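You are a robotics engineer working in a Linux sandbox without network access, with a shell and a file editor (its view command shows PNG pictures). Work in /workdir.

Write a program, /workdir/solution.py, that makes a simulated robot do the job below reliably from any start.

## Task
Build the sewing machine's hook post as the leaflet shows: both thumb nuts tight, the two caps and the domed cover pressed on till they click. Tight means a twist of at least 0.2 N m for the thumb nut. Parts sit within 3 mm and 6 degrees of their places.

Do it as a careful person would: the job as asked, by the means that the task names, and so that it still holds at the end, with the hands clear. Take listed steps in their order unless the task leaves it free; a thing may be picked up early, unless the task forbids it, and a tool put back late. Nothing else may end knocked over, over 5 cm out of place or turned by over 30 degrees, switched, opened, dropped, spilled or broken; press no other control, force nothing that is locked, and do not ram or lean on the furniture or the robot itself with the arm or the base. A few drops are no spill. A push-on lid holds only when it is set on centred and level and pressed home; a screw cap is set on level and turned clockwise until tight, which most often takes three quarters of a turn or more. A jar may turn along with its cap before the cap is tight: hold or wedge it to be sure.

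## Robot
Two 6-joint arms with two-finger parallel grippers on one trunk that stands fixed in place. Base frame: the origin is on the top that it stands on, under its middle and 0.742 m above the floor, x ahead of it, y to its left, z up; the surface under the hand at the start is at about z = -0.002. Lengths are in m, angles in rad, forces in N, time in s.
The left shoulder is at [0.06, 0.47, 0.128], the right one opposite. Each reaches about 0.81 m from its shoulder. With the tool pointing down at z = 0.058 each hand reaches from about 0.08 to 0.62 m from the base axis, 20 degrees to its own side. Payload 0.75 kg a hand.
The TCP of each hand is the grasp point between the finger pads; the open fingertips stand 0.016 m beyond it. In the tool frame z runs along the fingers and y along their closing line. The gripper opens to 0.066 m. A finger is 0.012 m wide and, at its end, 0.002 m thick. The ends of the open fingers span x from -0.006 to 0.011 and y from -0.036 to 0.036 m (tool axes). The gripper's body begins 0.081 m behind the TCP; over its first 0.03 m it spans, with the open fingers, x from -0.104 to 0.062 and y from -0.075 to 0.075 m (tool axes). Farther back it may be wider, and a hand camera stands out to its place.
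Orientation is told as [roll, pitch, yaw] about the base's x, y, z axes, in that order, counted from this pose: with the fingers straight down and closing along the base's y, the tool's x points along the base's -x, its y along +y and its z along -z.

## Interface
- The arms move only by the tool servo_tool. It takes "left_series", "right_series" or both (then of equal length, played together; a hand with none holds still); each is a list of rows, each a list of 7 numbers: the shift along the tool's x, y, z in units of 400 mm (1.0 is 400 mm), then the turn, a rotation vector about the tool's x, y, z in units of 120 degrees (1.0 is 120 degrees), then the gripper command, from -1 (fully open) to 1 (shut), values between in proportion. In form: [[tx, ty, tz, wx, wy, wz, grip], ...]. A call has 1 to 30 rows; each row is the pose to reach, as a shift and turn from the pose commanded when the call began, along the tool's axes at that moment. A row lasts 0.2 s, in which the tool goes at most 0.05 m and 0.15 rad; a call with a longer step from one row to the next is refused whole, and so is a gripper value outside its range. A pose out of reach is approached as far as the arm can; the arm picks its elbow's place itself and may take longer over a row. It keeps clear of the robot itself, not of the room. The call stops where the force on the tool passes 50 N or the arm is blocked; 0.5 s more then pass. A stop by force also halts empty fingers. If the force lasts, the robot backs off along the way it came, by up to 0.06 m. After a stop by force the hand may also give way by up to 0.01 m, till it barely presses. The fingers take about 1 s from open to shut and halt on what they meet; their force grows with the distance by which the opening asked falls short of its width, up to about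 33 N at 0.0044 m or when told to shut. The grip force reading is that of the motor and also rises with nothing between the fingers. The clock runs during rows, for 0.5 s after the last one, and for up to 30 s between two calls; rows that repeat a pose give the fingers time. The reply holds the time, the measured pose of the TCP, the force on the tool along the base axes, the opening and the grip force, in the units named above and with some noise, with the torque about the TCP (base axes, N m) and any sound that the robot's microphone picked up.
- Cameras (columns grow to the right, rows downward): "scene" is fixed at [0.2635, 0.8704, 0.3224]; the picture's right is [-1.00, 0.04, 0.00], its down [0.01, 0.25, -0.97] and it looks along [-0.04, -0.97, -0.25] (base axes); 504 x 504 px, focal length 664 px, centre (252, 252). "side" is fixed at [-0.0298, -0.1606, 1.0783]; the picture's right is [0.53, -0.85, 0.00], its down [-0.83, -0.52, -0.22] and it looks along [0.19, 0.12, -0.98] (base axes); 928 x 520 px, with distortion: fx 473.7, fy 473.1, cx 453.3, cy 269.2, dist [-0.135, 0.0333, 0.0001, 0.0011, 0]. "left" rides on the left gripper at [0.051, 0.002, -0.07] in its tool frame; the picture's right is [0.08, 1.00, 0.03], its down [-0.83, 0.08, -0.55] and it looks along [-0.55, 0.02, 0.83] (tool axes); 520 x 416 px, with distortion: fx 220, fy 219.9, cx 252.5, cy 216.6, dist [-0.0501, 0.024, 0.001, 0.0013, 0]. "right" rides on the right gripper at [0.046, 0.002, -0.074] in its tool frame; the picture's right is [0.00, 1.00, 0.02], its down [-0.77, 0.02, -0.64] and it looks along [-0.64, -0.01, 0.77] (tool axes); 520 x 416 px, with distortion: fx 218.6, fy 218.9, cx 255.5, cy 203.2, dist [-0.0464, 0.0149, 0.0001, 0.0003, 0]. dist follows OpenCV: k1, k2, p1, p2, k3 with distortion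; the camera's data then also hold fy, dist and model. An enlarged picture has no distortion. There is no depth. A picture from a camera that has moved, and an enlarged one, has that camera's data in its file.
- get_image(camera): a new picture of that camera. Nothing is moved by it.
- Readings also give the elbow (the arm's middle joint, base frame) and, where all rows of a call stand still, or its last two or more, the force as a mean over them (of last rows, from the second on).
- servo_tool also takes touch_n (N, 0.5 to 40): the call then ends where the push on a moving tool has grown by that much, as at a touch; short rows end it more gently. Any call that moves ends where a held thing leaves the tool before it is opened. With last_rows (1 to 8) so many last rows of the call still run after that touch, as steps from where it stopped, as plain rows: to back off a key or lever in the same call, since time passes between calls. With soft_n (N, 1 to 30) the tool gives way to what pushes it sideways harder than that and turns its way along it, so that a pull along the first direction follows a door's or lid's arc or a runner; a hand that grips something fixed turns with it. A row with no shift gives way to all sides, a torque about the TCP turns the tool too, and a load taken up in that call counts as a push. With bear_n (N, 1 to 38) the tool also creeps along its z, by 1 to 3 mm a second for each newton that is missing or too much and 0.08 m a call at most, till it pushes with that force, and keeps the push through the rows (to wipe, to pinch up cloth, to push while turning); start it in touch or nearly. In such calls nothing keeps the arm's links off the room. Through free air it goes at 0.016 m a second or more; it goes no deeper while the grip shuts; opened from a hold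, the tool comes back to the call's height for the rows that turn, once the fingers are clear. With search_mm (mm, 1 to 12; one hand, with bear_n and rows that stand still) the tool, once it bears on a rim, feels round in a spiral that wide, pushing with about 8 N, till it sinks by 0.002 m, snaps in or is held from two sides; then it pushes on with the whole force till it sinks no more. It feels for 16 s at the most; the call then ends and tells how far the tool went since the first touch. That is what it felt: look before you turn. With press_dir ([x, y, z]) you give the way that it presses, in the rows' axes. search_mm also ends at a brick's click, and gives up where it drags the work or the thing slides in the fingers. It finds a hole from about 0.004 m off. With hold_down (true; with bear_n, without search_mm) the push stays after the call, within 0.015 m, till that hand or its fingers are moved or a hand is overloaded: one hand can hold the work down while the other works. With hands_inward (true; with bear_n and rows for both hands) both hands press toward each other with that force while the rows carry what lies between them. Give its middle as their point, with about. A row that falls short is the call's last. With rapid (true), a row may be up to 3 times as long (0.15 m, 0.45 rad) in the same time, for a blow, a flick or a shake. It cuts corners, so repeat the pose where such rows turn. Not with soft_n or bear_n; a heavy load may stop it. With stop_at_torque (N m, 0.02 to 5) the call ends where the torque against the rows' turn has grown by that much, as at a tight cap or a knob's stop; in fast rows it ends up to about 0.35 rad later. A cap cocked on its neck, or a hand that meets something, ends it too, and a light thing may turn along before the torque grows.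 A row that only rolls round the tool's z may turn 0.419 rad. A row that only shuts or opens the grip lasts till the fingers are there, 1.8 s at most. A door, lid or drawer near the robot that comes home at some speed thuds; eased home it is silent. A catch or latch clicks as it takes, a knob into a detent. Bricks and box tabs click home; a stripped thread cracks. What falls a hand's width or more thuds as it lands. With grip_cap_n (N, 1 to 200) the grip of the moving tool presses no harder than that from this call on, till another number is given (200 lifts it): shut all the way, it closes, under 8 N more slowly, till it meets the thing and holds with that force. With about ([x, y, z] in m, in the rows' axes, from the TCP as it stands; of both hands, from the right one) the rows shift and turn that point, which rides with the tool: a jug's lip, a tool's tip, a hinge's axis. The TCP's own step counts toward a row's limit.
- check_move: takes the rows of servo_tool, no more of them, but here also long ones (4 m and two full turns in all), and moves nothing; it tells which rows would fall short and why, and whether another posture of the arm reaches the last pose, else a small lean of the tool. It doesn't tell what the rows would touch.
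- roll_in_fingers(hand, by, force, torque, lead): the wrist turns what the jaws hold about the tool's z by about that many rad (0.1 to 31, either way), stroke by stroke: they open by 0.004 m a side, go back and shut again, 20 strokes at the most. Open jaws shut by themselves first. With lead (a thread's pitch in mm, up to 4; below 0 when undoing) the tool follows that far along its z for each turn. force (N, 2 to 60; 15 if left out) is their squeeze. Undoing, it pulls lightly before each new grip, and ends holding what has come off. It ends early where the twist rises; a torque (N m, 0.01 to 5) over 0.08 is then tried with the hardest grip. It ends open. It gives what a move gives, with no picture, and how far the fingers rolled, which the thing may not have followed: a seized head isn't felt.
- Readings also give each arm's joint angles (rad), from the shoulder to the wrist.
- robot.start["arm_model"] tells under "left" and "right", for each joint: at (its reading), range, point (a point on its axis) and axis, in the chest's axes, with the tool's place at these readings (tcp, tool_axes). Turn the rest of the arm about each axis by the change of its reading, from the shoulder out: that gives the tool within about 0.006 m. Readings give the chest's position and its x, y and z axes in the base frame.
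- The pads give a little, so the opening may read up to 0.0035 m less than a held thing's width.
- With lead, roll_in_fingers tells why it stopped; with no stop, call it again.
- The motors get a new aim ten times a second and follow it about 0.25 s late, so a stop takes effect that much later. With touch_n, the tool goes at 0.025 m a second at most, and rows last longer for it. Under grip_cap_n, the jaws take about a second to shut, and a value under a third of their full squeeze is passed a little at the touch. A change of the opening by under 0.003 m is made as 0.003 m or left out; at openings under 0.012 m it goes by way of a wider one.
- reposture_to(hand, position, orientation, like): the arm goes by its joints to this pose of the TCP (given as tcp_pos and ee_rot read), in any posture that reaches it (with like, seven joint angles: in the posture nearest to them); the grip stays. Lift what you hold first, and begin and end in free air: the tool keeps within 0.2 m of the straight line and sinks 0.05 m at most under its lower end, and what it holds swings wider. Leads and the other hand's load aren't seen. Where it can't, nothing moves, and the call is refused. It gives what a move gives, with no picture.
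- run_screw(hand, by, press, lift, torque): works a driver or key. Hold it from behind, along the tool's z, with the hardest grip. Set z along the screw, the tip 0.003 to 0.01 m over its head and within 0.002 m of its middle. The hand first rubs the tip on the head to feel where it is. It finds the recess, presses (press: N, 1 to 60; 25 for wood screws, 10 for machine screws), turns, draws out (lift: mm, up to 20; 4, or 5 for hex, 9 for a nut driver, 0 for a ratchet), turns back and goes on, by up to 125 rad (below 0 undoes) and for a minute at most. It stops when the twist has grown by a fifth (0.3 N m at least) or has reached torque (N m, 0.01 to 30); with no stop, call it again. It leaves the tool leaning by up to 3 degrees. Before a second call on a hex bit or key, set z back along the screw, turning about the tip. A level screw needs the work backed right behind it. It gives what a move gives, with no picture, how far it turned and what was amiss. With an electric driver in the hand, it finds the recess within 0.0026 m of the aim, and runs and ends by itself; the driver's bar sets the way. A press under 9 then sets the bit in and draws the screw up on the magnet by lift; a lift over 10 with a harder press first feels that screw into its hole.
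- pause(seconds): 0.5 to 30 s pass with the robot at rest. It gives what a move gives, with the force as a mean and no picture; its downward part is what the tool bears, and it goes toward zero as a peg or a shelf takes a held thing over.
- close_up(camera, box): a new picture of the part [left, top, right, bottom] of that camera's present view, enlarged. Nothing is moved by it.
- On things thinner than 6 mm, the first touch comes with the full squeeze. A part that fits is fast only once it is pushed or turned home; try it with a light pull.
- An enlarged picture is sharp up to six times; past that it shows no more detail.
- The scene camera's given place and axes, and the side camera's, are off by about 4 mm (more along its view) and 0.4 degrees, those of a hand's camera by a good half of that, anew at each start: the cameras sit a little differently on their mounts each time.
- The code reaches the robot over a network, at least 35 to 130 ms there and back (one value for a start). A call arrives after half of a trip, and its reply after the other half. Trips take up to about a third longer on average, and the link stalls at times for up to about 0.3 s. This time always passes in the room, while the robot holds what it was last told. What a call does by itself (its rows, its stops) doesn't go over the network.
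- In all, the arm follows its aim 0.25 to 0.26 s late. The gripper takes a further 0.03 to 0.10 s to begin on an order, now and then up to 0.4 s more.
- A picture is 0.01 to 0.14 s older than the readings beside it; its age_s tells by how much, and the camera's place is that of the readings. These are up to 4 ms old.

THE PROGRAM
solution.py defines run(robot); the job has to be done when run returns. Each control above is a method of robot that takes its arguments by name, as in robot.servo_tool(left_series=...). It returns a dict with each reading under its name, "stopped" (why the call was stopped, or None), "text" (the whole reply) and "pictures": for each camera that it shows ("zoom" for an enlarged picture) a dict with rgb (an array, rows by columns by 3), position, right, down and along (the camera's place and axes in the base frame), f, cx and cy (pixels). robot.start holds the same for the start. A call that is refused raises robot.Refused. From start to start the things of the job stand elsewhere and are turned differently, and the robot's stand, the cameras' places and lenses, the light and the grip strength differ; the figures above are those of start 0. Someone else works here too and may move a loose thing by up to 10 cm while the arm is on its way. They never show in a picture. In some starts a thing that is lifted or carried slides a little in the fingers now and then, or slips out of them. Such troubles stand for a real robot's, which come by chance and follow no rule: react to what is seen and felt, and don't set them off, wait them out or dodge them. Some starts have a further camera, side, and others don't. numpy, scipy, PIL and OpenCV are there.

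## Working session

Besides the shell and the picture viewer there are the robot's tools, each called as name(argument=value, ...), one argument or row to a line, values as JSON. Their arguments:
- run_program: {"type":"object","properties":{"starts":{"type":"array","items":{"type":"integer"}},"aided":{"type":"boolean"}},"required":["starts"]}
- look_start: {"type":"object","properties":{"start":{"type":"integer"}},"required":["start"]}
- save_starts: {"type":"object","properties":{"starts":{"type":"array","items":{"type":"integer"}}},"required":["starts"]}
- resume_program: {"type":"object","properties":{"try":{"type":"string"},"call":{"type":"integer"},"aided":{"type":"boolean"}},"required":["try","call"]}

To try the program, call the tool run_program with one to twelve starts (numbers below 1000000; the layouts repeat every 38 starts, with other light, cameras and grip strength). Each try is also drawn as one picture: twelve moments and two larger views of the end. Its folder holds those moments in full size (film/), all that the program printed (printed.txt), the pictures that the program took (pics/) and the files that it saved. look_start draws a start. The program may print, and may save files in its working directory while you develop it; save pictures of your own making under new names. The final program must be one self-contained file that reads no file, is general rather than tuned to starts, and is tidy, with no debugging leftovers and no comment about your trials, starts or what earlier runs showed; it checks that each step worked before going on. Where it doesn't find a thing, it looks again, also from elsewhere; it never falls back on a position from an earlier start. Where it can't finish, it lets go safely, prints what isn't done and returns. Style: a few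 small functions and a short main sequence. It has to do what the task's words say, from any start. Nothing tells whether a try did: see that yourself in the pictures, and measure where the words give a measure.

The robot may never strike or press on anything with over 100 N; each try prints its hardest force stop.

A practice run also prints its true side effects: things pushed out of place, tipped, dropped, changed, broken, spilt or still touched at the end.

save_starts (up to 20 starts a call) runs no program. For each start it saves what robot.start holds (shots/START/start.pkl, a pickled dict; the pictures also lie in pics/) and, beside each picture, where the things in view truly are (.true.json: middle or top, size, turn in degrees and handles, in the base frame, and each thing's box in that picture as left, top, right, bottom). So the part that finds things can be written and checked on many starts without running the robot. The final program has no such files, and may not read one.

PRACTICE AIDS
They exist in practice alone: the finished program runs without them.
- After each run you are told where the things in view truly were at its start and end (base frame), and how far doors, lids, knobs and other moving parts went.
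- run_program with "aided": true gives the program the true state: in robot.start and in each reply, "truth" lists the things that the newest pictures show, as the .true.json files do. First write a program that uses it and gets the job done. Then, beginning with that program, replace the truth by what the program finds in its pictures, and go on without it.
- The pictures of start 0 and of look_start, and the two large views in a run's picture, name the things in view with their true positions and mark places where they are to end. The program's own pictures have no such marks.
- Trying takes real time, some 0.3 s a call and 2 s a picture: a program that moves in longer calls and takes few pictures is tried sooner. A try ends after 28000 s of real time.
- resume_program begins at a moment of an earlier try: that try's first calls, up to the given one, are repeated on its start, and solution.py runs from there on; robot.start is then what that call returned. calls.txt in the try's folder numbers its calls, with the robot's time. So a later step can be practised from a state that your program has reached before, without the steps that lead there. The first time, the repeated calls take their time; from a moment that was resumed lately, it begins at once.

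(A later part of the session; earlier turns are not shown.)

```bash
cd /workdir && wc -l dev/src/*.py dev/m_main.py && cat dev/m_main.py
```

```text
   83 dev/src/a_head.py
  126 dev/src/b_shape.py
   64 dev/src/c_parts.py
  174 dev/src/d_vision.py
   78 dev/src/dbg.py
  233 dev/src/e_arm.py
  254 dev/src/f_bench.py
  210 dev/src/h_survey.py
  152 dev/src/j_plan.py
  240 dev/src/k_work.py
  146 dev/m_main.py
 1760 total
# ---------------------------------------------------------------- the job

@dataclass
class Step:
    """A step of the leaflet: a part, what bears it, its place on the plate (mm), and how it goes in."""
    name: str
    host: str
    x: float
    z: float
    gate: float
    drop: float = 0
    rise: float = 0
    push: float = 8
    fasten: object = None

    def seat(self, bench):
        return bench.origin @ pose(np.array([self.x, 0, self.z]) * MM * bench.scale, Y * np.pi / 2 * (self.name == "wheel"))

    def place(self, bench):
        size, seat = MM * bench.scale, self.seat(bench)
        host = nearest(bench.built, self.host, seat)
        return Place(host.pose @ inv(host.seat) @ seat, max(self.gate, self.rise) * size, self.drop * size,
                     self.gate * size, self.push, host)


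STEPS = [
    Step("bush", "plate", 19, 11, gate=18, drop=2),
    Step("bush", "plate", -19, 11, gate=18, drop=2),
    Step("long shaft", "bush", 19, 14, gate=24),
    Step("short shaft", "bush", -19, 14, gate=24),
    Step("column", "plate", 0, 29, gate=20, rise=140),
    Step("nut", "plate", 82, 35.5, gate=14, drop=9.5, fasten=tighten),
    Step("nut", "plate", -82, 35.5, gate=14, drop=9.5, fasten=tighten),
    Step("head plate", "column", 0, 138, gate=30.5),
    Step("bearing", "head plate", 19, 154, gate=16, drop=14, push=12, fasten=press_home),
    Step("hook", "bearing", 19, 161.5, gate=7),
    Step("bobbin", "hook", 19, 172.5, gate=16, drop=3.5),
    Step("bobbin cap", "hook", 19, 183.5, gate=5, drop=1.5, push=14, fasten=press_home),
    Step("wheel", "head plate", -22, 170, gate=11, drop=4),
    Step("needle cap", "head plate", -22, 170.4, gate=13, drop=1.5, push=FIRM, fasten=press_home),
    Step("dome", "head plate", 19, 154, gate=38.5, drop=2, push=FIRM, fasten=press_home),
]


def nearest(things, name, seat):
    return min((t for t in things if t.name == name), key=lambda t: norm((t.pose - seat)[:3, 3]))


def fetch(bench, thing, goal):
    """Bring a thing into its place, by way of the table if no one grip will do."""
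    for _ in range(5):
        arm, grip, width, place = plan(bench, thing, goal)
        bench.letdowns.append(grip)
        take(bench, arm, thing, grip, width)
        put(bench, arm, place)
        bench.letdowns.pop()
        if place is goal:
            return
    raise Trouble(f"the {thing.name} cannot be brought to its place")


def install(bench, step):
    """Set a part in its place, check it and make it fast."""
    thing, place = nearest(bench.loose, step.name, step.seat(bench)), step.place(bench)
    if not (thing.stuck or bench.clicked):
        fetch(bench, thing, place)
        place = step.place(bench)
        if not (bench.clicked or is_down(bench, thing, place, 2.5 * MM + (place.drop + MM if step.fasten else 0))):
            raise Trouble(f"the {step.name} is not seated")
        thing.stuck = step.name in ("nut", "bearing")
    if step.fasten and not bench.clicked:
        step.fasten(bench, thing, place)
    thing.pose, thing.seat = step.place(bench).pose, step.seat(bench)
    bench.loose.remove(thing)
    bench.built.append(thing)


def put_aside(bench, arm):
    """Draw what the hand holds straight up out of the work, and put it down on the table."""
    obstacles, load = bench.obstacles(arm, [arm.load]), arm.load.shape.moved(arm.grasp)
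    for _ in range(9):
        if clearance(arm, arm.solve(arm.hand), obstacles, arm.opening, load) < 8 * MM:
            arm.slide(raised(arm.hand, 20 * MM), 8 * MM)
    places = [replace(place, drop=3 * MM) for place in free_places(bench, arm.load)] + [Place(arm.load.pose, arm.load.rise)]
    put(bench, arm, min(places, key=lambda p: effort(bench, arm, arm.load, p, inv(arm.grasp)[None], arm.opening).min()))


def free_hands(bench):
    for arm in bench.arms:
        try:
            if arm.load and not arm.clicked:
                put_aside(bench, arm)
        finally:
            if arm.jaws < WIDE:
                let_go(arm)


def persist(bench, step):
    """Work at a step until it is done, looking anew for a part that has gone astray."""
    for arm in bench.arms:
        arm.clicked = False
    for _ in range(6):
        try:
            free_hands(bench)
            survey(bench)
            return install(bench, step)
        except Trouble as trouble:
            print(trouble)
            DBG.log('TROUBLE', trouble, traceback.format_exc().split('\n')[-6:-3]); DBG.shot('trouble', bench.origin[:3, 3], 1.5); DBG.where(step.name)  #D
            if bench.unseen:
                break
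    raise Trouble(f"the {step.name} could not be fitted")


def prepare(bench):
    if RESUME: return  #D
    calibrate(bench)
    names = [step.name for step in STEPS] + ["shaft block", "wheel block"]
    bench.loose = [Thing(name, bench.shape(name), bench.origin, astray=True) for name in names]
    survey(bench)


def withdraw(bench):
    """Leave the bench with both hands empty and clear."""
    for action in free_hands, take_turn:
        try:
            action(bench)
        except Trouble as trouble:
            print(trouble)


def run(robot):
    robot = DBG.wrap(robot)  #D
    bench, steps = Bench(robot), list(STEPS)
    if RESUME: bench, first = load_state(robot, RESUME); steps = steps[first:]  #D
    try:
        prepare(bench)
        while steps:
            save_state(bench, len(STEPS) - len(steps))  #D
            persist(bench, steps[0])
            steps.pop(0)
    except Trouble as trouble:
        print(f"{trouble}; not done:", ", ".join(step.name for step in steps))
    except Exception: print(traceback.format_exc()[-500:]); DBG.log(traceback.format_exc())  #D
    withdraw(bench)
    DBG.dump()  #D
```

```bash
cd /workdir && cat dev/src/k_work.py
```

```text
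# ---------------------------------------------------------------- taking and placing

def locate(bench, arm, thing, least):
    """Measure a loose thing's pose from close by; it may lean on something."""
    others = [MATS, *(t.body for t in bench.known if t is not thing)]
    view = arm.look(thing.body.corners, 25)
    reach = 14 * MM * view.f / norm(view.eye - thing.middle)
    guesses = [nudge(thing.pose, np.r_[0, 0, 0, Z * a * DEG]) for a in (0, -5, 5)]
    guesses = [thing.pose] + [guess for _, guess in sweep(view, thing.shape, guesses, reach, 4, others, keep=2)]
    match = max((fit_on_table(view, thing.shape, guess, others, 6) for guess in guesses), key=lambda m: m.quality)
    if thing.handled:
        leaning = fit_on_table(view, thing.shape, match.pose, others, 10, spread(5, 6))
        match = leaning if leaning.quality > match.quality + 0.05 else match
    DBG.log('pre', thing.name, match.quality, gap(match.pose, thing.pose) * 1e3); DBG.pic('pre', view, [thing.shape.moved(match.pose)], others); DBG.keep('pre', view, name=thing.name, pose=match.pose, scale=bench.scale)  #D
    if match.quality < least:
        bench.mirages.append(replace(thing))
        raise Lost(thing, "is not where it was")
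    thing.pose = match.pose if thing.name not in ROUND else nudge(thing.pose, np.r_[
        (match.pose - thing.pose)[:3, 3], swing(thing.pose[:3, 2], match.pose[:3, 2])])


def take(bench, arm, thing, grip, width):
    """Pick a thing up, after a last look at where it is."""
    take_turn(bench, arm)
    hold, arm.jaws = inv(thing.pose) @ grip, min(width + 12 * MM, WIDE)
    travel(bench, arm, raised(grip, 45 * MM))
    for height, least in (45 * MM, 0.4), (22 * MM, 0.45):
        arm.settle(raised(thing.pose @ hold, height), 4 * MM)
        locate(bench, arm, thing, least)
    thing.handled, thing.astray = True, False
    arm.settle(raised(thing.pose @ hold, 15 * MM), 2 * MM, PAD)
    arm.settle(thing.pose @ hold, 0.8 * MM, PAD, 1.2 * MM)
    arm.set_jaws(0)
    DBG.log('gripped', arm.opening * 1e3, width * 1e3, gap(arm.hand, thing.pose @ hold) * 1e3)  #D
    if abs(arm.opening + MM - width) > 4 * MM:
        raise Trouble(f"the fingers missed the {thing.name}")
    arm.load, arm.grasp, arm.held_width = thing, inv(arm.hand) @ thing.pose, arm.opening
    arm.grasp[1, 3] = inv(hold)[1, 3]
    arm.slide(raised(arm.hand, thing.rise + 25 * MM), 8 * MM)
    see_load(arm, arm.look(carry(arm.hand @ arm.grasp, thing.shape.corners), 20))


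def see_load(arm, view, others=()):
    """Measure how the load sits between the fingers; it may have slid or swung about the pads."""
    shape, pad = arm.load.shape.moved(pose(-PAD) @ arm.grasp), arm.hand @ pose(PAD)
    doubt = spread([1.5, 0.3, 1.5], [0.5, 2, 0.5])
    match = fit([view], shape, pad, doubt, others, blur=10)
    if match.quality < 0.6:
        guesses = [pad @ pose([x * MM, 0, z * MM], Y * a * DEG) for x in (-4, 0, 4) for z in (-4, 0, 4, 8) for a in range(-32, 33, 4)]
        for _, guess in sweep(view, shape, guesses, 8, 4, plane=view.camera[:3, 2]):
            other = fit([view], shape, guess, doubt, others)
            match = other if other.quality > match.quality + 0.08 else match
    DBG.log('load', match.quality, gap(inv(pad) @ match.pose, np.eye(4)) * 1e3); DBG.pic('load', view, [shape.moved(match.pose), *others]); DBG.keep('load', view, name=arm.load.name, hand=arm.hand, grasp=arm.grasp, fix=arm.fix)  #D
    arm.grasp = inv(arm.hand) @ match.pose @ pose(-PAD) @ arm.grasp


def align(bench, arm, body, host):
    """Correct the hand's pose, and that of its load, by a picture of the work around a body and of the part that bears it."""
    held = [arm.load.shape.moved(arm.hand @ arm.grasp)] if arm.load else []
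    view = arm.look(np.concatenate([shape.corners for shape in [body, *held]]), 45)
    work = sum((t.body for t in bench.built[1:]), bench.built[0].body)
    pivot = pose([*body.corners.mean(0)[:2], body.corners[:, 2].min()])
    match = fit([view], work.moved(inv(pivot)), arm.fix @ pivot, spread([1, 1, 0.3], [0.02, 0.02, 0.15]), held or [body], blur=10)
    DBG.log('align', match.quality, gap(match.pose, arm.fix @ pivot) * 1e3)  #D
    if match.quality > 0.4:
        arm.fix = pivot @ inv(match.pose) @ arm.fix
        view.camera = arm.hand @ arm.mount
    if host is not bench.built[0]:
        rest = [t.body for t in bench.built if t is not host] + (held or [body])
        match = fit([view], host.shape, host.pose, spread([0.3, 0.3, 0.01], [0.01, 0.01, 0.3]), rest)
        DBG.log('host', host.name, match.quality, gap(match.pose, host.pose) * 1e3)  #D
        host.pose = match.pose if match.quality > 0.5 else host.pose
    if held:
        see_load(arm, view, [work])
    return view, work


def sink(arm, tip, target, push, guided=np.inf):
    """Lower a frame that rides with the hand, circling a little, until something clicks or it bears.

    It bears with the given force only once it is within the guided height of the target.
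    """
    phases, wrist = np.arange(1, 9) / 8, pose(-arm.links[2] * Z)
    circle = np.c_[np.cos(8 * phases), np.sin(8 * phases), 0 * phases] * np.sin(np.pi * phases)[:, None]
    free, level, wound, idle = arm.lag, (arm.hand @ tip)[2, 3], 0.0, np.clip(arm.force[2], 0, 8)
    for _ in range(60):
        now = arm.hand @ tip
        left = now[2, 3] - target[2, 3]
        DBG.log('  sink', gap(target, now) * 1e3, arm.force, arm.reply[arm.side + '_ft_torque'], arm.lag * 1e3)  #D
        if wound and arm.force[2] > idle + (push if left < guided else 5) or left < -4 * MM or arm.clicked:
            break
        more = max(now[2, 3] - level - 3 * MM, 0) - wound
        wound += more
        step = 0.6 * gap(arm.trimmed(raised(target, left) @ inv(tip), tip[:3, 3]) @ tip, now) + more * arm.give(tip[:3, 3])
        step[2] = -3 * MM - min(wound / 3, 4 * MM)
        level += step[2]
        if not arm.send([nudge(now, step * share) @ inv(tip) @ wrist @ pose(turn=0.008 * (wound > 0) * turn) @ inv(wrist)
                         for share, turn in zip(phases, circle)]):
            break
    if wound:
        arm.send([arm.hand] * 6, lag=free)
        DBG.log('  relaxed', gap(target, arm.hand @ tip) * 1e3, arm.force)  #D


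def insert(bench, arm, place, host, seat):
    """Let the load down into its seat on the host, trying around the seat's middle if it catches."""
    body = arm.load.shape.moved(host.pose @ seat)

    def hover(height, slack, aside=np.eye(4)):
        arm.settle(raised(aside @ host.pose @ seat @ inv(arm.grasp), height), slack, arm.grasp[:3, 3])

    align(bench, arm, body, host)
    hover(place.rise + 10 * MM, 2 * MM)
    for attempt in range(7):
        hover(place.gate + 8 * MM, 2 * MM)
        align(bench, arm, body, host)
        aside = pose(turns(Z, 2.4 * attempt) @ X * 1.2 * MM * (attempt > 1))
        hover(place.gate + 3 * MM, 0.6 * MM, aside)
        sink(arm, arm.grasp, aside @ host.pose @ seat, min(place.push + 3 * attempt, FIRM), place.gate - 2.5 * MM)
        align(bench, arm, body, host)
        left = (arm.hand @ arm.grasp - place.pose)[2, 3]
        DBG.log('left', left * 1e3)  #D
        if arm.clicked or left < place.drop + (1.8 + 0.3 * attempt) * MM:
            return
        DBG.shot('stuck', place.pose[:3, 3])  #D
    raise Trouble(f"the {arm.load.name} does not go in")


def put(bench, arm, place):
    """Bring the load over its place, let it down into it and let go."""
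    thing, host, grip = arm.load, place.host or bench.built[0], inv(arm.grasp)
    ways = np.min([effort(bench, arm, thing, replace(place, drop=place.drop + extra * MM), grip[None], arm.opening) + extra / 2
                   for extra in (0, 2, 6)], axis=0)
    if np.isinf(ways.min()):
        raise Trouble(f"the {thing.name} sits badly in the fingers")
    seat = inv(host.pose) @ place.pose @ HANDLING[thing.name][0][ways.argmin()]
    travel(bench, arm, raised(host.pose @ seat @ grip, place.rise + HOVER))
    try:
        insert(bench, arm, place, host, seat)
    except Lost:  # it may well have dropped into its place; the next look tells
        thing.pose = host.pose @ seat
        DBG.log('pick', 'LOST OVER PLACE')  #D
    thing.rise = place.rise
    let_go(arm)


def let_go(arm):
    """Open the fingers a little and lift the hand off."""
    if arm.load:
        arm.unload()
    arm.set_jaws(arm.opening + 11 * MM)
    arm.slide(raised(arm.hand, 40 * MM), 8 * MM)
    arm.set_jaws(WIDE)


def offset(bench, thing, place):
    """How far a part that was put in its place stands above it; None if it does not show there."""
    highest = np.clip((thing.pose - place.pose)[2, 3], 0, place.gate)
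    view, work = align(bench, bench.active, thing.shape.moved(raised(place.pose, highest / 2)), place.host)
    guesses = [thing.pose] + [raised(place.pose, height) for height in np.arange(0, highest + MM, 3 * MM)]
    match = max((fit_on_table(view, thing.shape, guess, [work], 10, spread([0.4, 0.4, 3], 1.5)) for guess in guesses),
                key=lambda m: m.quality)
    miss = gap(match.pose, place.pose)
    DBG.log('CHECK', thing.name, match.quality, match.length, miss[:3] * 1e3, swing(match.pose[:3, 2], place.pose[:3, 2]) / DEG); DBG.pic('check', view, [thing.shape.moved(match.pose), work])  #D
    if match.quality < (0.55 if thing.astray else 0.38) or norm(miss[:2]) > 4 * MM or miss[2] < -4 * MM:
        return None
    thing.pose, thing.astray = match.pose, False
    return miss[2]


def is_down(bench, thing, place, allowed=2.5 * MM):
    """Whether a part stands no higher than allowed in its place, seen from other sides if there is doubt."""
    heights = []
    for _ in range(4):
        if (height := offset(bench, thing, place)) is not None:
            heights.append(height)
            if not allowed < height < allowed + 3 * MM:
                break
        hands = vantages(bench, bench.active, [thing.middle] * 300, 0.15, 0.22, 10 * DEG)
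        for hand in hands[hands[:, 2, 2] > -0.85][:1]:
            travel(bench, bench.active, hand)
    if not heights:
        raise Lost(thing, "is not in its place")
    return min(heights) < allowed


# ---------------------------------------------------------------- pressing and turning

def press(bench, thing, place, aside):
    """Press on a part with the fingertips, so far aside of its middle."""
    arm, hand, tip = plan_press(bench, thing, place)
    hand = hand @ pose(aside * X)
    take_turn(bench, arm)
    travel(bench, arm, raised(hand, 35 * MM))
    height = max(offset(bench, thing, place) or (thing.pose - place.pose)[2, 3], 0)
    arm.set_jaws(PRESS_SPAN * bench.scale)
    arm.settle(raised(hand, height + 8 * MM), 2 * MM, tip)
    align(bench, arm, thing.body, place.host)
    arm.settle(raised(hand, height + 4 * MM), 0.8 * MM, tip)
    sink(arm, pose(tip), hand @ pose(tip), FIRM + 8)
    DBG.log('pressed', arm.clicked, arm.opening * 1e3)  #D
    arm.slide(raised(arm.hand, 30 * MM), 8 * MM)
    arm.set_jaws(WIDE)


def press_home(bench, thing, place):
    """Press a cap until it clicks, or a part that sits tight until it is seen to be down."""
    for aside in np.array([0, 0, 1.5, -1.5, 3, -3]) * MM:
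        press(bench, thing, place, aside)
        if bench.clicked or thing.stuck and is_down(bench, thing, place):
            return
    raise Trouble(f"the {thing.name} does not go home")


def tighten(bench, nut, place):
    """Screw a nut down stroke by stroke until it resists with more than the twist that is asked for, and then some."""
    arm, hands = plan_stroke(bench, nut, place)
    take_turn(bench, arm)
    arm.set_jaws(45 * MM)
    travel(bench, arm, raised(hands[0], 30 * MM))
    height, stops = 6 * MM, 0
    for stroke in range(90):
        if stroke % 5 == 0 or stops:
            height = np.clip(offset(bench, nut, place) or height, 0, 8 * MM)
        last = stops >= 2 and height < 3 * MM
        arm.settle(raised(hands[0], height), 2 * MM, PAD)
        free = arm.lag
        arm.set_jaws(0)
        arm.send(raised(hands[1:], height - 2 * MM), lag=free, stop_at_torque=TIGHT * (1.8 if last else 1.05))
        stops = (stops + 1) * ("torque grew" in arm.reply["text"])
        DBG.log('twist', stroke, stops, -arm.torque @ arm.hand[:3, 2], arm.opening * 1e3)  #D
        arm.send([arm.hand] * 2, lag=free)
        if last:
            return let_go(arm)
        arm.set_jaws(45 * MM)
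        reached = norm(hands - arm.hand, axis=(1, 2)).argmin()
        arm.send(raised(hands[reached::-1], height + 2 * MM), lag=free)
    raise Trouble("the nut does not get tight")
```

```bash
cd /workdir && cat dev/src/e_arm.py dev/src/f_bench.py
```

```text
# ---------------------------------------------------------------- one arm

WIDE = 66 * MM
STIFFNESS = np.array([43, 265, 227, 78, 37, 10.4])
ROW_UNITS = np.repeat([0.4, 120 * DEG], 3)
FINGER_BALLS = np.array([(x, y, z, r) for xs, y, z, r in [
    ((-3.5, 1.5, 6.5), 1.7, 14.3, 1.7), ((-3, 7), 3, 9, 3), ((-2, 7), 6, 0, 5), ((-5, 8), 10, -12, 7),
    ((-9, 9), 13, -27, 9), ((-17, 0, 17), 16, -46, 11), ((-9, 9), 17, -65, 11)] for x in xs]) * MM
HAND_BALLS = np.array([(x, y, -83, 11) for x in (-9, 9) for y in range(-66, 67, 22)]
                      + [(x, y, -96, 6) for x in (-26, 26) for y in (-50, -25, 0, 25, 50)]
                      + [(51, 0, -82, 14), (-93, 0, -113, 25), (-66, 0, -120, 22), (-10, 0, -120, 28),
                         (0, 0, -160, 34), (0, 0, -200, 34)]) * MM


def turns(axis, angles):
    return Rotation.from_rotvec(np.reshape(angles, (-1, 1)) * axis).as_matrix().reshape(*np.shape(angles), 3, 3)


class Arm:
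    """An arm and its camera. Poses are true ones; the errors of the readings are kept apart."""

    def __init__(self, robot, side):
        self.robot, self.side, self.clicked = robot, side, False
        model, used = robot.start["arm_model"][side], [0, 1, 3, 4, 5, 6]
        points = np.array([model["point"][k] for k in (1, 3, 5)] + [model["tcp"]]) + robot.start["chest position"]
        self.shoulder, self.links = points[0], norm(np.diff(points, axis=0), axis=1)
        self.note(robot.start)
        zero = (self.solve(self.read) - np.array(model["at"])[used]) * [0, 1, 1, 0, 1, 0]
        self.limits = np.array(model["range"])[used].T + zero + [[0.12], [-0.12]]
        self.limits[0, [2, 4]] = 0.42, 0.25
        self.lens = robot.start["pictures"][side]
        self.given_mount = self.mount = inv(self.read) @ camera_pose(self.lens)
        self.errors, self.fix = np.zeros((5, 6)), np.eye(4)
        self.aim, self.jaws = self.read, WIDE
        self.load, self.grasp, self.held_width = None, None, None

    def chain(self, joints):
        """Hand poses, elbows and wrists for joint angles."""
        q = np.moveaxis(joints, -1, 0)
        upper = turns(Z, q[0]) @ turns(Y, q[1])
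        fore = upper @ turns(Y, q[2])
        hand = np.broadcast_to(np.eye(4), (*q.shape[1:], 4, 4)).copy()
        hand[..., :3, :3] = fore @ turns(X, q[3]) @ turns(Y, q[4]) @ turns(X, q[5]) @ turns(Y, np.pi / 2)
        elbow = self.shoulder + upper[..., 0] * self.links[0]
        wrist = elbow + fore[..., 0] * self.links[1]
        hand[..., :3, 3] = wrist + hand[..., :3, 2] * self.links[2]
        return hand, elbow, wrist

    def solve(self, hand):
        """Joint angles for hand poses, elbow up."""
        a, b, c = self.links
        x, y, z = np.moveaxis(hand[..., :3, 3] - hand[..., :3, 2] * c - self.shoulder, -1, 0)
        bend = np.arccos(np.clip((x * x + y * y + z * z - a * a - b * b) / (2 * a * b), -1, 1))
        pitch = -np.arctan2(z, np.hypot(x, y)) - np.arctan2(b * np.sin(bend), a + b * np.cos(bend))
        m = turns(Y, -pitch - bend) @ turns(Z, -np.arctan2(y, x)) @ hand[..., :3, :3] @ turns(Y, -np.pi / 2)
        return np.stack([np.arctan2(y, x), pitch, bend, np.arctan2(m[..., 1, 0], -m[..., 2, 0]),
                         np.arccos(np.clip(m[..., 0, 0], -1, 1)), np.arctan2(m[..., 0, 1], m[..., 0, 2])], -1)

    def ease(self, joints):
        """How far (rad) the joints are from their limits."""
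        return np.minimum(joints - self.limits[0], self.limits[1] - joints).min(-1)

    def error(self, q):
        return sum(e * term for e, term in zip(self.errors, (1, np.sin(q), np.cos(q), np.sin(2 * q), np.cos(2 * q))))

    def true(self, read):
        q = self.solve(read)
        return self.fix @ self.chain(q + self.error(q))[0]

    def as_read(self, hand):
        """The joint readings that go with a hand pose."""
        q = self.solve(inv(self.fix) @ hand)
        return q - self.error(q - self.error(q))

    @property
    def lag(self):
        """How far the joints trail their aim."""
        return self.solve(self.aim) - self.solve(self.read)

    def give(self, point):
        """How the aim for a point of the hand must shift and turn, per metre down, for it to press straight down."""
        q, at = self.solve(self.hand), pose(point)
        slopes = np.array([gap(hand @ at, self.hand @ at) for hand in self.chain(q + 1e-4 * np.eye(6))[0]])
        step = slopes[:, 2] / STIFFNESS @ slopes
        return -step / step[2]

    def trimmed(self, goal, point):
        """The goal, tipped a little about a point, so that the wrist rather than the sticky big joints makes small moves."""
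        tip, wrist = carry(goal, point), -self.links[2] * Z
        lever, outward = carry(goal, wrist) - tip, unit((carry(goal, wrist) - self.shoulder) * [1, 1, 0])
        turn = np.cross(lever, outward) * (carry(self.hand, wrist) - tip - lever).dot(outward) / (lever @ lever)
        return pose(tip, unit(turn) * min(norm(turn), 0.7 * DEG)) @ pose(-tip) @ goal

    @property
    def hand(self):
        return self.true(self.read)

    @property
    def opening(self):
        return self.reply[self.side + "_width"]

    @property
    def force(self):
        return np.array(self.reply.get(self.side + "_mean force", self.reply[self.side + "_force"]))

    @property
    def torque(self):
        return np.array(self.reply[self.side + "_ft_torque"])

    def balls(self, joints, opening, load=None):
        """Centres and radii of balls that fill the fingers, the hand, the load and the forearm."""
        finger = FINGER_BALLS + [0, opening / 2, 0, 0]
        local = np.concatenate([np.c_[finger, finger * [1, -1, 1, 1]].reshape(-1, 4), HAND_BALLS] + ([load.balls()] if load else []))
        hand, elbow, wrist = self.chain(joints)
        forearm = np.moveaxis(np.linspace(elbow, wrist, 6, endpoint=False), 0, -2)
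        return np.concatenate([carry(hand, local[:, :3]), forearm], -2), np.r_[local[:, 3], [40 * MM] * 6]

    def bulk(self, whole=True, hand=None):
        """The arm as an obstacle, with or without its hand."""
        hand, elbow, wrist = self.chain(self.solve(self.hand if hand is None else hand))
        cube = np.array(list(itertools.product((-1, 1), repeat=3))) * 35 * MM
        outline = carry(hand, np.array([(x, y * s, z) for s in (-1, 1) for x, y, z in [
            (0, 38, 16), (28, 60, -45), (-28, 60, -45), (65, 10, -80), (20, 75, -85), (-20, 75, -85),
            (-115, 22, -95), (-115, 22, -135), (35, 35, -220), (-35, 35, -220)]]) * MM)
        return bulk_of(np.r_[self.shoulder + cube, elbow + cube], np.r_[elbow + cube, wrist + cube], *[outline] * whole)

    def call(self, control, **arguments):
        """Use one of the robot's controls, and listen for a click meanwhile."""
        try:
            reply = control(**arguments)
        except self.robot.Refused as refusal:
            raise Trouble(f"the robot refused: {refusal}") from refusal
        self.clicked |= any(sound in reply["text"] for sound in ("click", "snap"))
        DBG.log('heard', reply['text'].split('heard')[1][:30]) if 'heard' in reply['text'] else 0  #D
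        return reply

    def note(self, reply):
        self.reply = reply
        turn = Rotation.from_euler("xyz", reply[self.side + "_ee_rot"]).as_matrix() @ DOWN
        self.read = pose(reply[self.side + "_tcp_pos"], turn)

    def send(self, poses, hold=0, lag=None, **options):
        """Lead the hand through the poses, the joints' aim keeping its lead or taking a new one; False if stopped short."""
        lags = np.linspace(self.lag, self.lag if lag is None else lag, len(poses) + 1)[1:]
        aims = [self.aim, *self.chain(self.as_read(np.array(poses)) + lags)[0]]
        aims = [p for a, b in zip(aims, aims[1:]) for p in between(a, b, 45 * MM)]
        while aims:
            steps = (gap(inv(self.aim) @ p, np.eye(4)) / ROW_UNITS for p in aims[:30 - hold])
            rows = [[*map(float, step), float(np.clip(1 - 2 * self.jaws / WIDE, -1, 1))]
                    for step in itertools.takewhile(lambda s: norm(s[:3]) < 1 and norm(s[3:]) < 1, steps)]
            aim, aims = aims[len(rows) - 1], aims[len(rows):]
            rows += rows[-1:] * (0 if aims else hold)
            self.note(self.call(self.robot.servo_tool, **{self.side + "_series": rows}, **options))
            stopped = self.reply["stopped"] or "out of reach" in self.reply["text"]
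            self.aim = self.read if stopped else aim
            DBG.call(self, len(rows), options)  #D
            if self.load and self.opening < self.held_width - 3 * MM:
                raise Lost(self.unload(), "has slipped out of the fingers")
            if stopped:
                return False
        return True

    def unload(self):
        thing, self.load = self.load, None
        thing.pose = self.hand @ self.grasp
        return thing

    def slide(self, goal, pace=20 * MM, **options):
        """Go straight to a pose, by about so much a row, starting and ending softly."""
        start = self.hand
        shares = np.sin(np.linspace(0, np.pi / 2, len(between(start, goal, pace)) * 3 // 2 + 4)[1:]) ** 2
        return self.send([nudge(start, gap(goal, start) * share) for share in shares], **options)

    def settle(self, goal, slack, point=np.zeros(3), below=2.5 * MM):
        """Come down on a pose, making up for the joints' friction until a point of the hand is within slack."""
        at = pose(point)
        for attempt in range(12):
            miss = gap(self.trimmed(goal, point) @ at, self.hand @ at)
            DBG.log('  settle', miss * 1e3, self.force, self.lag * 1e3) if slack < MM else 0  #D
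            if norm(miss[:2]) < slack * (1 + attempt / 10) and -slack < miss[2] < below and norm(miss[3:]) < 15 * slack:
                return
            if norm(miss[:3]) > 8 * MM:
                miss = gap(goal @ at, self.hand @ at)
            miss[:2] *= 0.8 if attempt else 1
            miss[2] = miss[2] * (miss[2] > below) if miss[2] > 0 else min(0.8 * miss[2], miss[2] + 2 * MM)
            self.slide(nudge(self.hand @ at, miss) @ inv(at), 6 * MM)
            if self.reply["stopped"] or self.force[2] > 18 and miss[2] < 0:
                break
        if norm(gap(goal @ at, self.hand @ at)[:3]) > 3 * slack + below:
            raise Trouble("the hand does not get to its place")

    def set_jaws(self, opening, **options):
        self.jaws = opening
        self.send([self.hand], **options)

    def close_up(self, low, high):
        box = [int(round(v)) for v in (*low, *high)]
        picture = self.call(self.robot.close_up, camera=self.side, box=box)["pictures"]["zoom"]
        self.read = camera_pose(picture) @ inv(self.given_mount)
        return picture

    def view(self, picture):
        return View(picture, self.hand @ self.mount, [both_fingers(FINGER, self.opening).moved(self.hand)])

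    def look(self, points=None, margin=12.0):
        """An enlarged picture of the points, or of all that the camera sees."""
        size = np.array(self.lens["rgb"].shape[1::-1])
        low, high = np.zeros(2), size
        if points is not None:
            local = carry(inv(self.hand @ self.mount), points)
            flat = local[:, :2] / np.maximum(local[:, 2:], MM)
            square = np.minimum((flat ** 2).sum(1, keepdims=True), 2.5)
            bent = flat * (1 + self.lens["dist"][0] * square + self.lens["dist"][1] * square ** 2)
            pixels = bent * self.lens["f"] + [self.lens["cx"], self.lens["cy"]]
            low, high = np.clip(pixels.min(0) - margin, 0, size), np.clip(pixels.max(0) + margin, 0, size)
        half = size * np.clip(((high - low) / size).max(), 1 / 6, 1) / 2
        middle = np.clip((low + high) / 2, half, size - half)
        return self.view(self.close_up(middle - half, middle + half))

    def look_around(self):
        """All that the camera sees, pieced together from nine enlarged pictures at one exposure."""
        size, whole = np.array(self.lens["rgb"].shape[1::-1]), {key: 3 * self.lens[key] for key in ("f", "cx", "cy")}
        canvas = np.zeros((*3 * size[::-1], 3), np.uint8)
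        for corner, share in [((0, 0), 1), *((c, 0.36) for c in itertools.product((0, 0.32, 0.64), repeat=2))]:
            tile = self.close_up(size * corner, size * corner + share * size)
            k = whole["f"] / tile["f"]
            warp = np.c_[k * np.eye(2), [whole[key] - 0.5 - k * (tile[key] - 0.5) for key in ("cx", "cy")]]
            piece, cover = (cv2.warpAffine(image, warp, 3 * size) for image in (tile["rgb"], np.ones(tile["rgb"].shape[:2])))
            piece, old = piece[cover > 0.99], canvas[cover > 0.99]
            canvas[cover > 0.99] = 0.8 * piece if share == 1 else np.minimum(piece * old.mean(0) / piece.mean(0) + 0.5, 255)
        return self.view(dict(whole, rgb=canvas))


# ---------------------------------------------------------------- the bench

@dataclass(eq=False)
class Thing:
    name: str
    shape: Shape
    pose: np.ndarray
    seat: np.ndarray = None
    rise: float = 25 * MM
    astray: bool = False
    handled: bool = False
    stuck: bool = False

    @property
    def body(self):
        return self.shape.moved(self.pose)

    @property
    def middle(self):
        corners = self.shape.corners
        return carry(self.pose, (corners.min(0) + corners.max(0)) / 2)

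    def overlaps(self, other):
        allowed = -4 * MM if "block" in self.name + other.name else 3 * MM
        return any(a.shape.distance(carry(inv(a.pose), [b.middle]), 0.1)[0] < allowed for a, b in [(self, other), (other, self)])

    def matches(self, other):
        cosines = (self.pose * other.pose)[:3, 2 * (self.name in ROUND):3].sum(0)
        return self.name == other.name and norm(self.middle - other.middle) < 12 * MM and cosines.min() > 0.97


class Bench:
    """What is known of the work: the plate, the parts on it, and the loose things around it."""

    def __init__(self, robot):
        if RESUME: return  #D
        self.arms = [Arm(robot, side) for side in ("left", "right")]
        self.random = np.random.default_rng(0)
        self.scale, self.origin, self.leaflet, self.active = 1.0, None, None, None
        self.built, self.loose, self.sightings, self.letdowns, self.mirages = [], [], [], [], []
        self.unseen = [HEADROOM]

    @property
    def level(self):
        return self.origin[2, 3]

    @property
    def known(self):
        return [t for t in self.built + self.loose if not t.astray]

    @property
    def clicked(self):
        return any(arm.clicked for arm in self.arms)

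    def shape(self, name):
        return SHAPES[name].moved(scale=self.scale)

    def screens(self, but=()):
        """What may stand in a camera's way."""
        return [TRUNK, *filter(None, [self.leaflet]), *(t.body.blank() for t in self.known if t not in but)]

    def obstacles(self, arm, but=()):
        room = block((900, 700, -50), (900, 700, 0)) + block((900, 50, 0), (900, 50, 900)).at((0, 425, 0))
        leaflet = self.leaflet or LEAFLET.moved(self.origin @ pose(0.14 * Y), 1.25)
        things = [t.body for t in self.known if t not in but]
        return [room.moved(self.origin), leaflet, NO_GO, *self.unseen, *things,
                *(other.bulk() for other in self.arms if arm and other is not arm)]


def gaps(arm, joints, obstacles, opening=WIDE, load=None):
    """The room around each ball of the arm and its load, in each posture."""
    centres, radii = arm.balls(joints, opening, load)
    points = centres.reshape(-1, 3)
    distance = np.min([shape.distance(points, 0.08) for shape in obstacles], axis=0)
    return distance.reshape(centres.shape[:-1]) - radii


def clearance(*args):
    return gaps(*args).min(-1)


def route(bench, arm, goal):
    """A smooth way through joint space to a hand pose that keeps clear of everything."""
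    ends = arm.solve(np.array([arm.hand, goal]))
    obstacles = bench.obstacles(arm, [arm.load])
    load = arm.load.shape.moved(arm.grasp) if arm.load else None
    t = np.linspace(0, 1, 41)[:, None]
    line, waves = ends[0] + t * (ends[1] - ends[0]), np.sin(np.pi * t * [1, 2, 3])
    at_ends, eased = clearance(arm, ends, obstacles, arm.opening, load), min(0, arm.ease(ends).min())

    def judge(bends):
        joints = line + waves @ bends
        hands = arm.chain(joints)[0][..., :3, 3]
        away = norm(hands[:, :, None] - hands[:, None, [0, -1]], axis=-1)
        wanted = np.minimum(30 * MM, (at_ends + 0.15 * away).min(-1))
        lack = np.maximum(wanted - clearance(arm, joints, obstacles, arm.opening, load), 0)
        lack += 0.2 * np.maximum(eased - arm.ease(joints), 0)
        length = (np.diff(joints, axis=1) ** 2 @ [3, 3, 2, 1, 1, 0.5]).sum(1)
        return lack.mean(1) + 0.2 * lack.max(1) + 0.002 * length, lack.max(1)

    bends = np.zeros((7, 3, 6))
    bends[:, :, 1] = -np.outer([0, 0.05, 0.1, 0.2, 0.3, 0.45, 0.6], [1, 0, 0.25])
    for attempt in range(40):
        cost, lack = judge(bends)
        best, lack = bends[cost.argmin()], lack[cost.argmin()]
        if lack < (2 + 0.2 * attempt) * MM:
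            t = np.linspace(0, 1, 400)[:, None]
            DBG.log('route', attempt, lack * 1e3) if attempt > 5 else 0  #D
            return ends[0] + t * (ends[1] - ends[0]) + np.sin(np.pi * t * [1, 2, 3]) @ best
        bends = best + bench.random.normal(size=(16, 3, 6)) * np.linspace(0, 0.25, 16)[:, None, None] / [[1], [2], [3]]
    raise Trouble("no clear way for the arm")


def travel(bench, arm, goal):
    """Bring the hand to a pose by a clear way."""
    arm.fix = np.eye(4)
    for _ in range(3):
        joints = route(bench, arm, goal)
        hands = arm.chain(joints)[0]
        shifts = norm(np.diff(hands[:, :3, 3], axis=0), axis=1)
        twists = norm(np.diff(hands[:, :3, :3], axis=0), axis=(1, 2)) / np.sqrt(2)
        effort = np.r_[0, np.max([shifts / 0.035, twists / 0.13, abs(np.diff(joints, axis=0)).max(1) / 0.16], 0).cumsum()]
        marks = np.linspace(0, effort[-1], int(effort[-1]) + 2)[1:]
        if arm.send(hands[np.searchsorted(effort, marks - 1e-9)], hold=2) or norm(gap(goal, arm.hand) / spread(25, 8)) < 1:
            return
    raise Trouble("the arm was stopped on its way")


def vantages(bench, arm, targets, near, far, slant):
    """Reachable, clear hand poses from which the camera sees each target, so far off the fingers' direction."""
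    count = len(targets)
    sight = turns(Y, -slant) @ Z
    lean = Rotation.from_rotvec(bench.random.normal(size=(count, 3)) * [0.45, 0.45, 0]).as_matrix()
    hands = np.tile(np.eye(4), (count, 1, 1))
    hands[:, :3, :3] = lean @ turns(Z, bench.random.uniform(0, 2 * np.pi, count)) @ DOWN @ turns(Y, slant)
    sights = arm.mount[:3, 3] + bench.random.uniform(near, far, (count, 1)) * sight
    hands[:, :3, 3] = targets - np.einsum("nij,nj->ni", hands[:, :3, :3], sights)
    hands = hands[arm.ease(arm.solve(hands)) > 0.1]
    stands = [other.bulk(hand=home(other)) for other in bench.arms if other is not arm]
    return hands[clearance(arm, arm.solve(hands), [*bench.obstacles(None), *stands]) > 25 * MM]


def home(arm):
    return pose(arm.shoulder + [0.2, 0, 0.16], DOWN)


def parked(arm):
    return norm(gap(home(arm), arm.hand)[:3]) < 0.04


def take_turn(bench, arm=None):
    """Clear the bench for one arm: any other folds away in front of its own shoulder."""
    for other in bench.arms:
        if other is not arm and not parked(other):
            travel(bench, other, home(other))
    bench.active = arm


# ---------------------------------------------------------------- calibration

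def find_fingers(arm):
    """Correct the camera's place on the hand by where it sees the fingertips."""
    tips = both_fingers(FINGERTIP, arm.opening)
    view = arm.look(carry(arm.hand, tips.edges[tips.edges[:, 0, 2] > 0, 0]))
    view.screens, ahead = [], view.camera[:3, 2]
    guesses = sweep(view, tips, [pose(ahead * d * MM) @ arm.hand for d in range(-8, 9)], 40, 3, plane=ahead)
    match = max((fit([view], tips, guess, spread(2.5, 0.15)) for _, guess in guesses), key=lambda m: m.quality)
    DBG.log('fingers', arm.side, match.quality, gap(inv(arm.hand) @ match.pose, np.eye(4)) * 1e3)  #D
    if match.quality > 0.55:
        arm.mount = inv(match.pose) @ view.camera
    arm.seen_mount = arm.mount


def find_plate(bench):
    """A first pose of the plate, from whichever hand sees it best."""
    for pitch, x in (0.1, 0.27), (-0.1, 0.27), (0.25, 0.24), (0, 0.33), (0, 0.2):
        matches = []
        for arm in sorted(bench.arms, key=lambda arm: abs(arm.hand[1, 3])):
            side = np.sign(arm.shoulder[1])
            arm.slide(pose([x, 0.14 * side, 0.29], turns(X, -0.3 * side) @ turns(Y, pitch) @ DOWN), 25 * MM)
            view = arm.look()
            places = [view.hit(view.size * [u, 0.22], np.zeros(3)) for u in (0.25, 0.5, 0.75)]
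            guesses = [pose(p, Z * a * DEG) for p in places for a in range(0, 360, 4)]
            for _, guess in sweep(view, PLATE, guesses, 90, 3, keep=6):
                matches += [fit([view], PLATE, guess @ pose(turn=Z * a), spread(20, 4), blur=8) for a in (0, np.pi)]
        best = max(matches, key=lambda m: m.quality * min(m.length / 600, 1))
        DBG.log('plate', best.quality, best.length, gap(best.pose, np.eye(4)))  #D
        if best.quality > 0.65:
            return pose(best.pose[:3, 3], Z * np.arctan2(best.pose[1, 0], best.pose[0, 0]))
    raise Trouble("the base plate is not to be seen")


def sight_plate(bench, arm):
    """Measure the plate from where the hand is, and renew the calibration."""
    plate, first = bench.shape("plate"), sum(s[0] is arm for s in bench.sightings) < 2
    view = arm.look(carry(bench.origin, plate.corners), 40 if first else 5)
    guesses = [bench.origin @ pose(turn=Z * a * DEG) for a in (range(-12, 13, 3) if first else [0])]
    match = max((fit([view], plate, guess, spread(15, 4 if first else 1.5), blur=8)
                 for _, guess in sweep(view, plate, guesses, 75, 3)), key=lambda m: m.quality)
    DBG.keep('sight', view, pose=match.pose, scale=bench.scale, side=arm.side, read=arm.read, mount=arm.seen_mount)  #D
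    DBG.log('sight', arm.side, match.quality, gap(match.pose, bench.origin) * 1e3)  #D
    if match.quality > 0.65:
        weight = np.linalg.cholesky(inv(inv(match.information + np.eye(6)) + np.diag(spread(0.2, 0.05) ** 2))).T
        seen = inv(view.camera) @ match.pose
        bench.sightings.append((arm, arm.read, pose(seen[:3, 3] / bench.scale, seen[:3, :3]), weight))
        adjust(bench)


def adjust(bench):
    """The joint errors, camera mounts, plate pose and size of the parts that best explain all sightings."""
    start, sizes = bench.origin, np.array([0.04, 0.004, 0.004, 0.003, 0.003])[:, None]

    def misfit(x):
        bench.origin, bench.scale = nudge(start, np.r_[x[:3], 0, 0, x[3]] * 0.01), 1 + 0.05 * x[4]
        misses = [x[4:], [(bench.level + 0.005) / 0.006]]
        for arm, own in zip(bench.arms, x[5:].reshape(2, 6, 6)):
            step = own[5] * spread(0.4, 0.25)
            arm.errors, arm.mount = own[:5] * sizes, pose(step[:3], step[3:]) @ arm.seen_mount
            sightings = [s[1:] for s in bench.sightings if s[0] is arm]
            if sightings:
                reads, seen, weights = map(np.array, zip(*sightings))
                seen[:, :3, 3] *= bench.scale
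                off = inv(bench.origin) @ arm.true(reads) @ arm.mount @ seen
                off = np.einsum("nij,nj->ni", weights, np.c_[off[:, :3, 3], Rotation.from_matrix(off[:, :3, :3]).as_rotvec()])
                misses.append((off / (1 + (off / 4) ** 2) ** 0.25).ravel())
        return np.concatenate(misses)

    misfit(least_squares(misfit, np.zeros(77), max_nfev=25).x)
    bench.built = [Thing("plate", bench.shape("plate"), bench.origin, bench.origin)]


def calibrate(bench):
    """Learn where each hand truly is by looking at the plate in many postures."""
    for arm in bench.arms:
        find_fingers(arm)
    bench.origin = find_plate(bench)
    for arm in bench.arms:
        sight_plate(bench, arm)
    for arm in bench.arms:
        take_turn(bench, arm)
        hands = vantages(bench, arm, [bench.origin[:3, 3]] * 1500, 0.22, 0.46, 7 * DEG)
        joints, visited = arm.solve(hands) * [3, 2, 2, 1, 1, 0.4], [arm.solve(arm.hand) * [3, 2, 2, 1, 1, 0.4]]
        chosen = []
        for _ in range(7):
            chosen.append(norm(joints[:, None] - np.array(visited), axis=2).min(1).argmax())
            visited.append(joints[chosen[-1]])
        for k in sorted(chosen, key=lambda k: joints[k, 5]):
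            travel(bench, arm, hands[k])
            sight_plate(bench, arm)
        if sum(s[0] is arm for s in bench.sightings) < 4:
            raise Trouble(f"the {arm.side} hand could not be calibrated")
    DBG.log('calibrated', bench.scale, gap(bench.origin, np.eye(4)) * 1e3, [a.errors[0] * 1e3 for a in bench.arms])  #D
```

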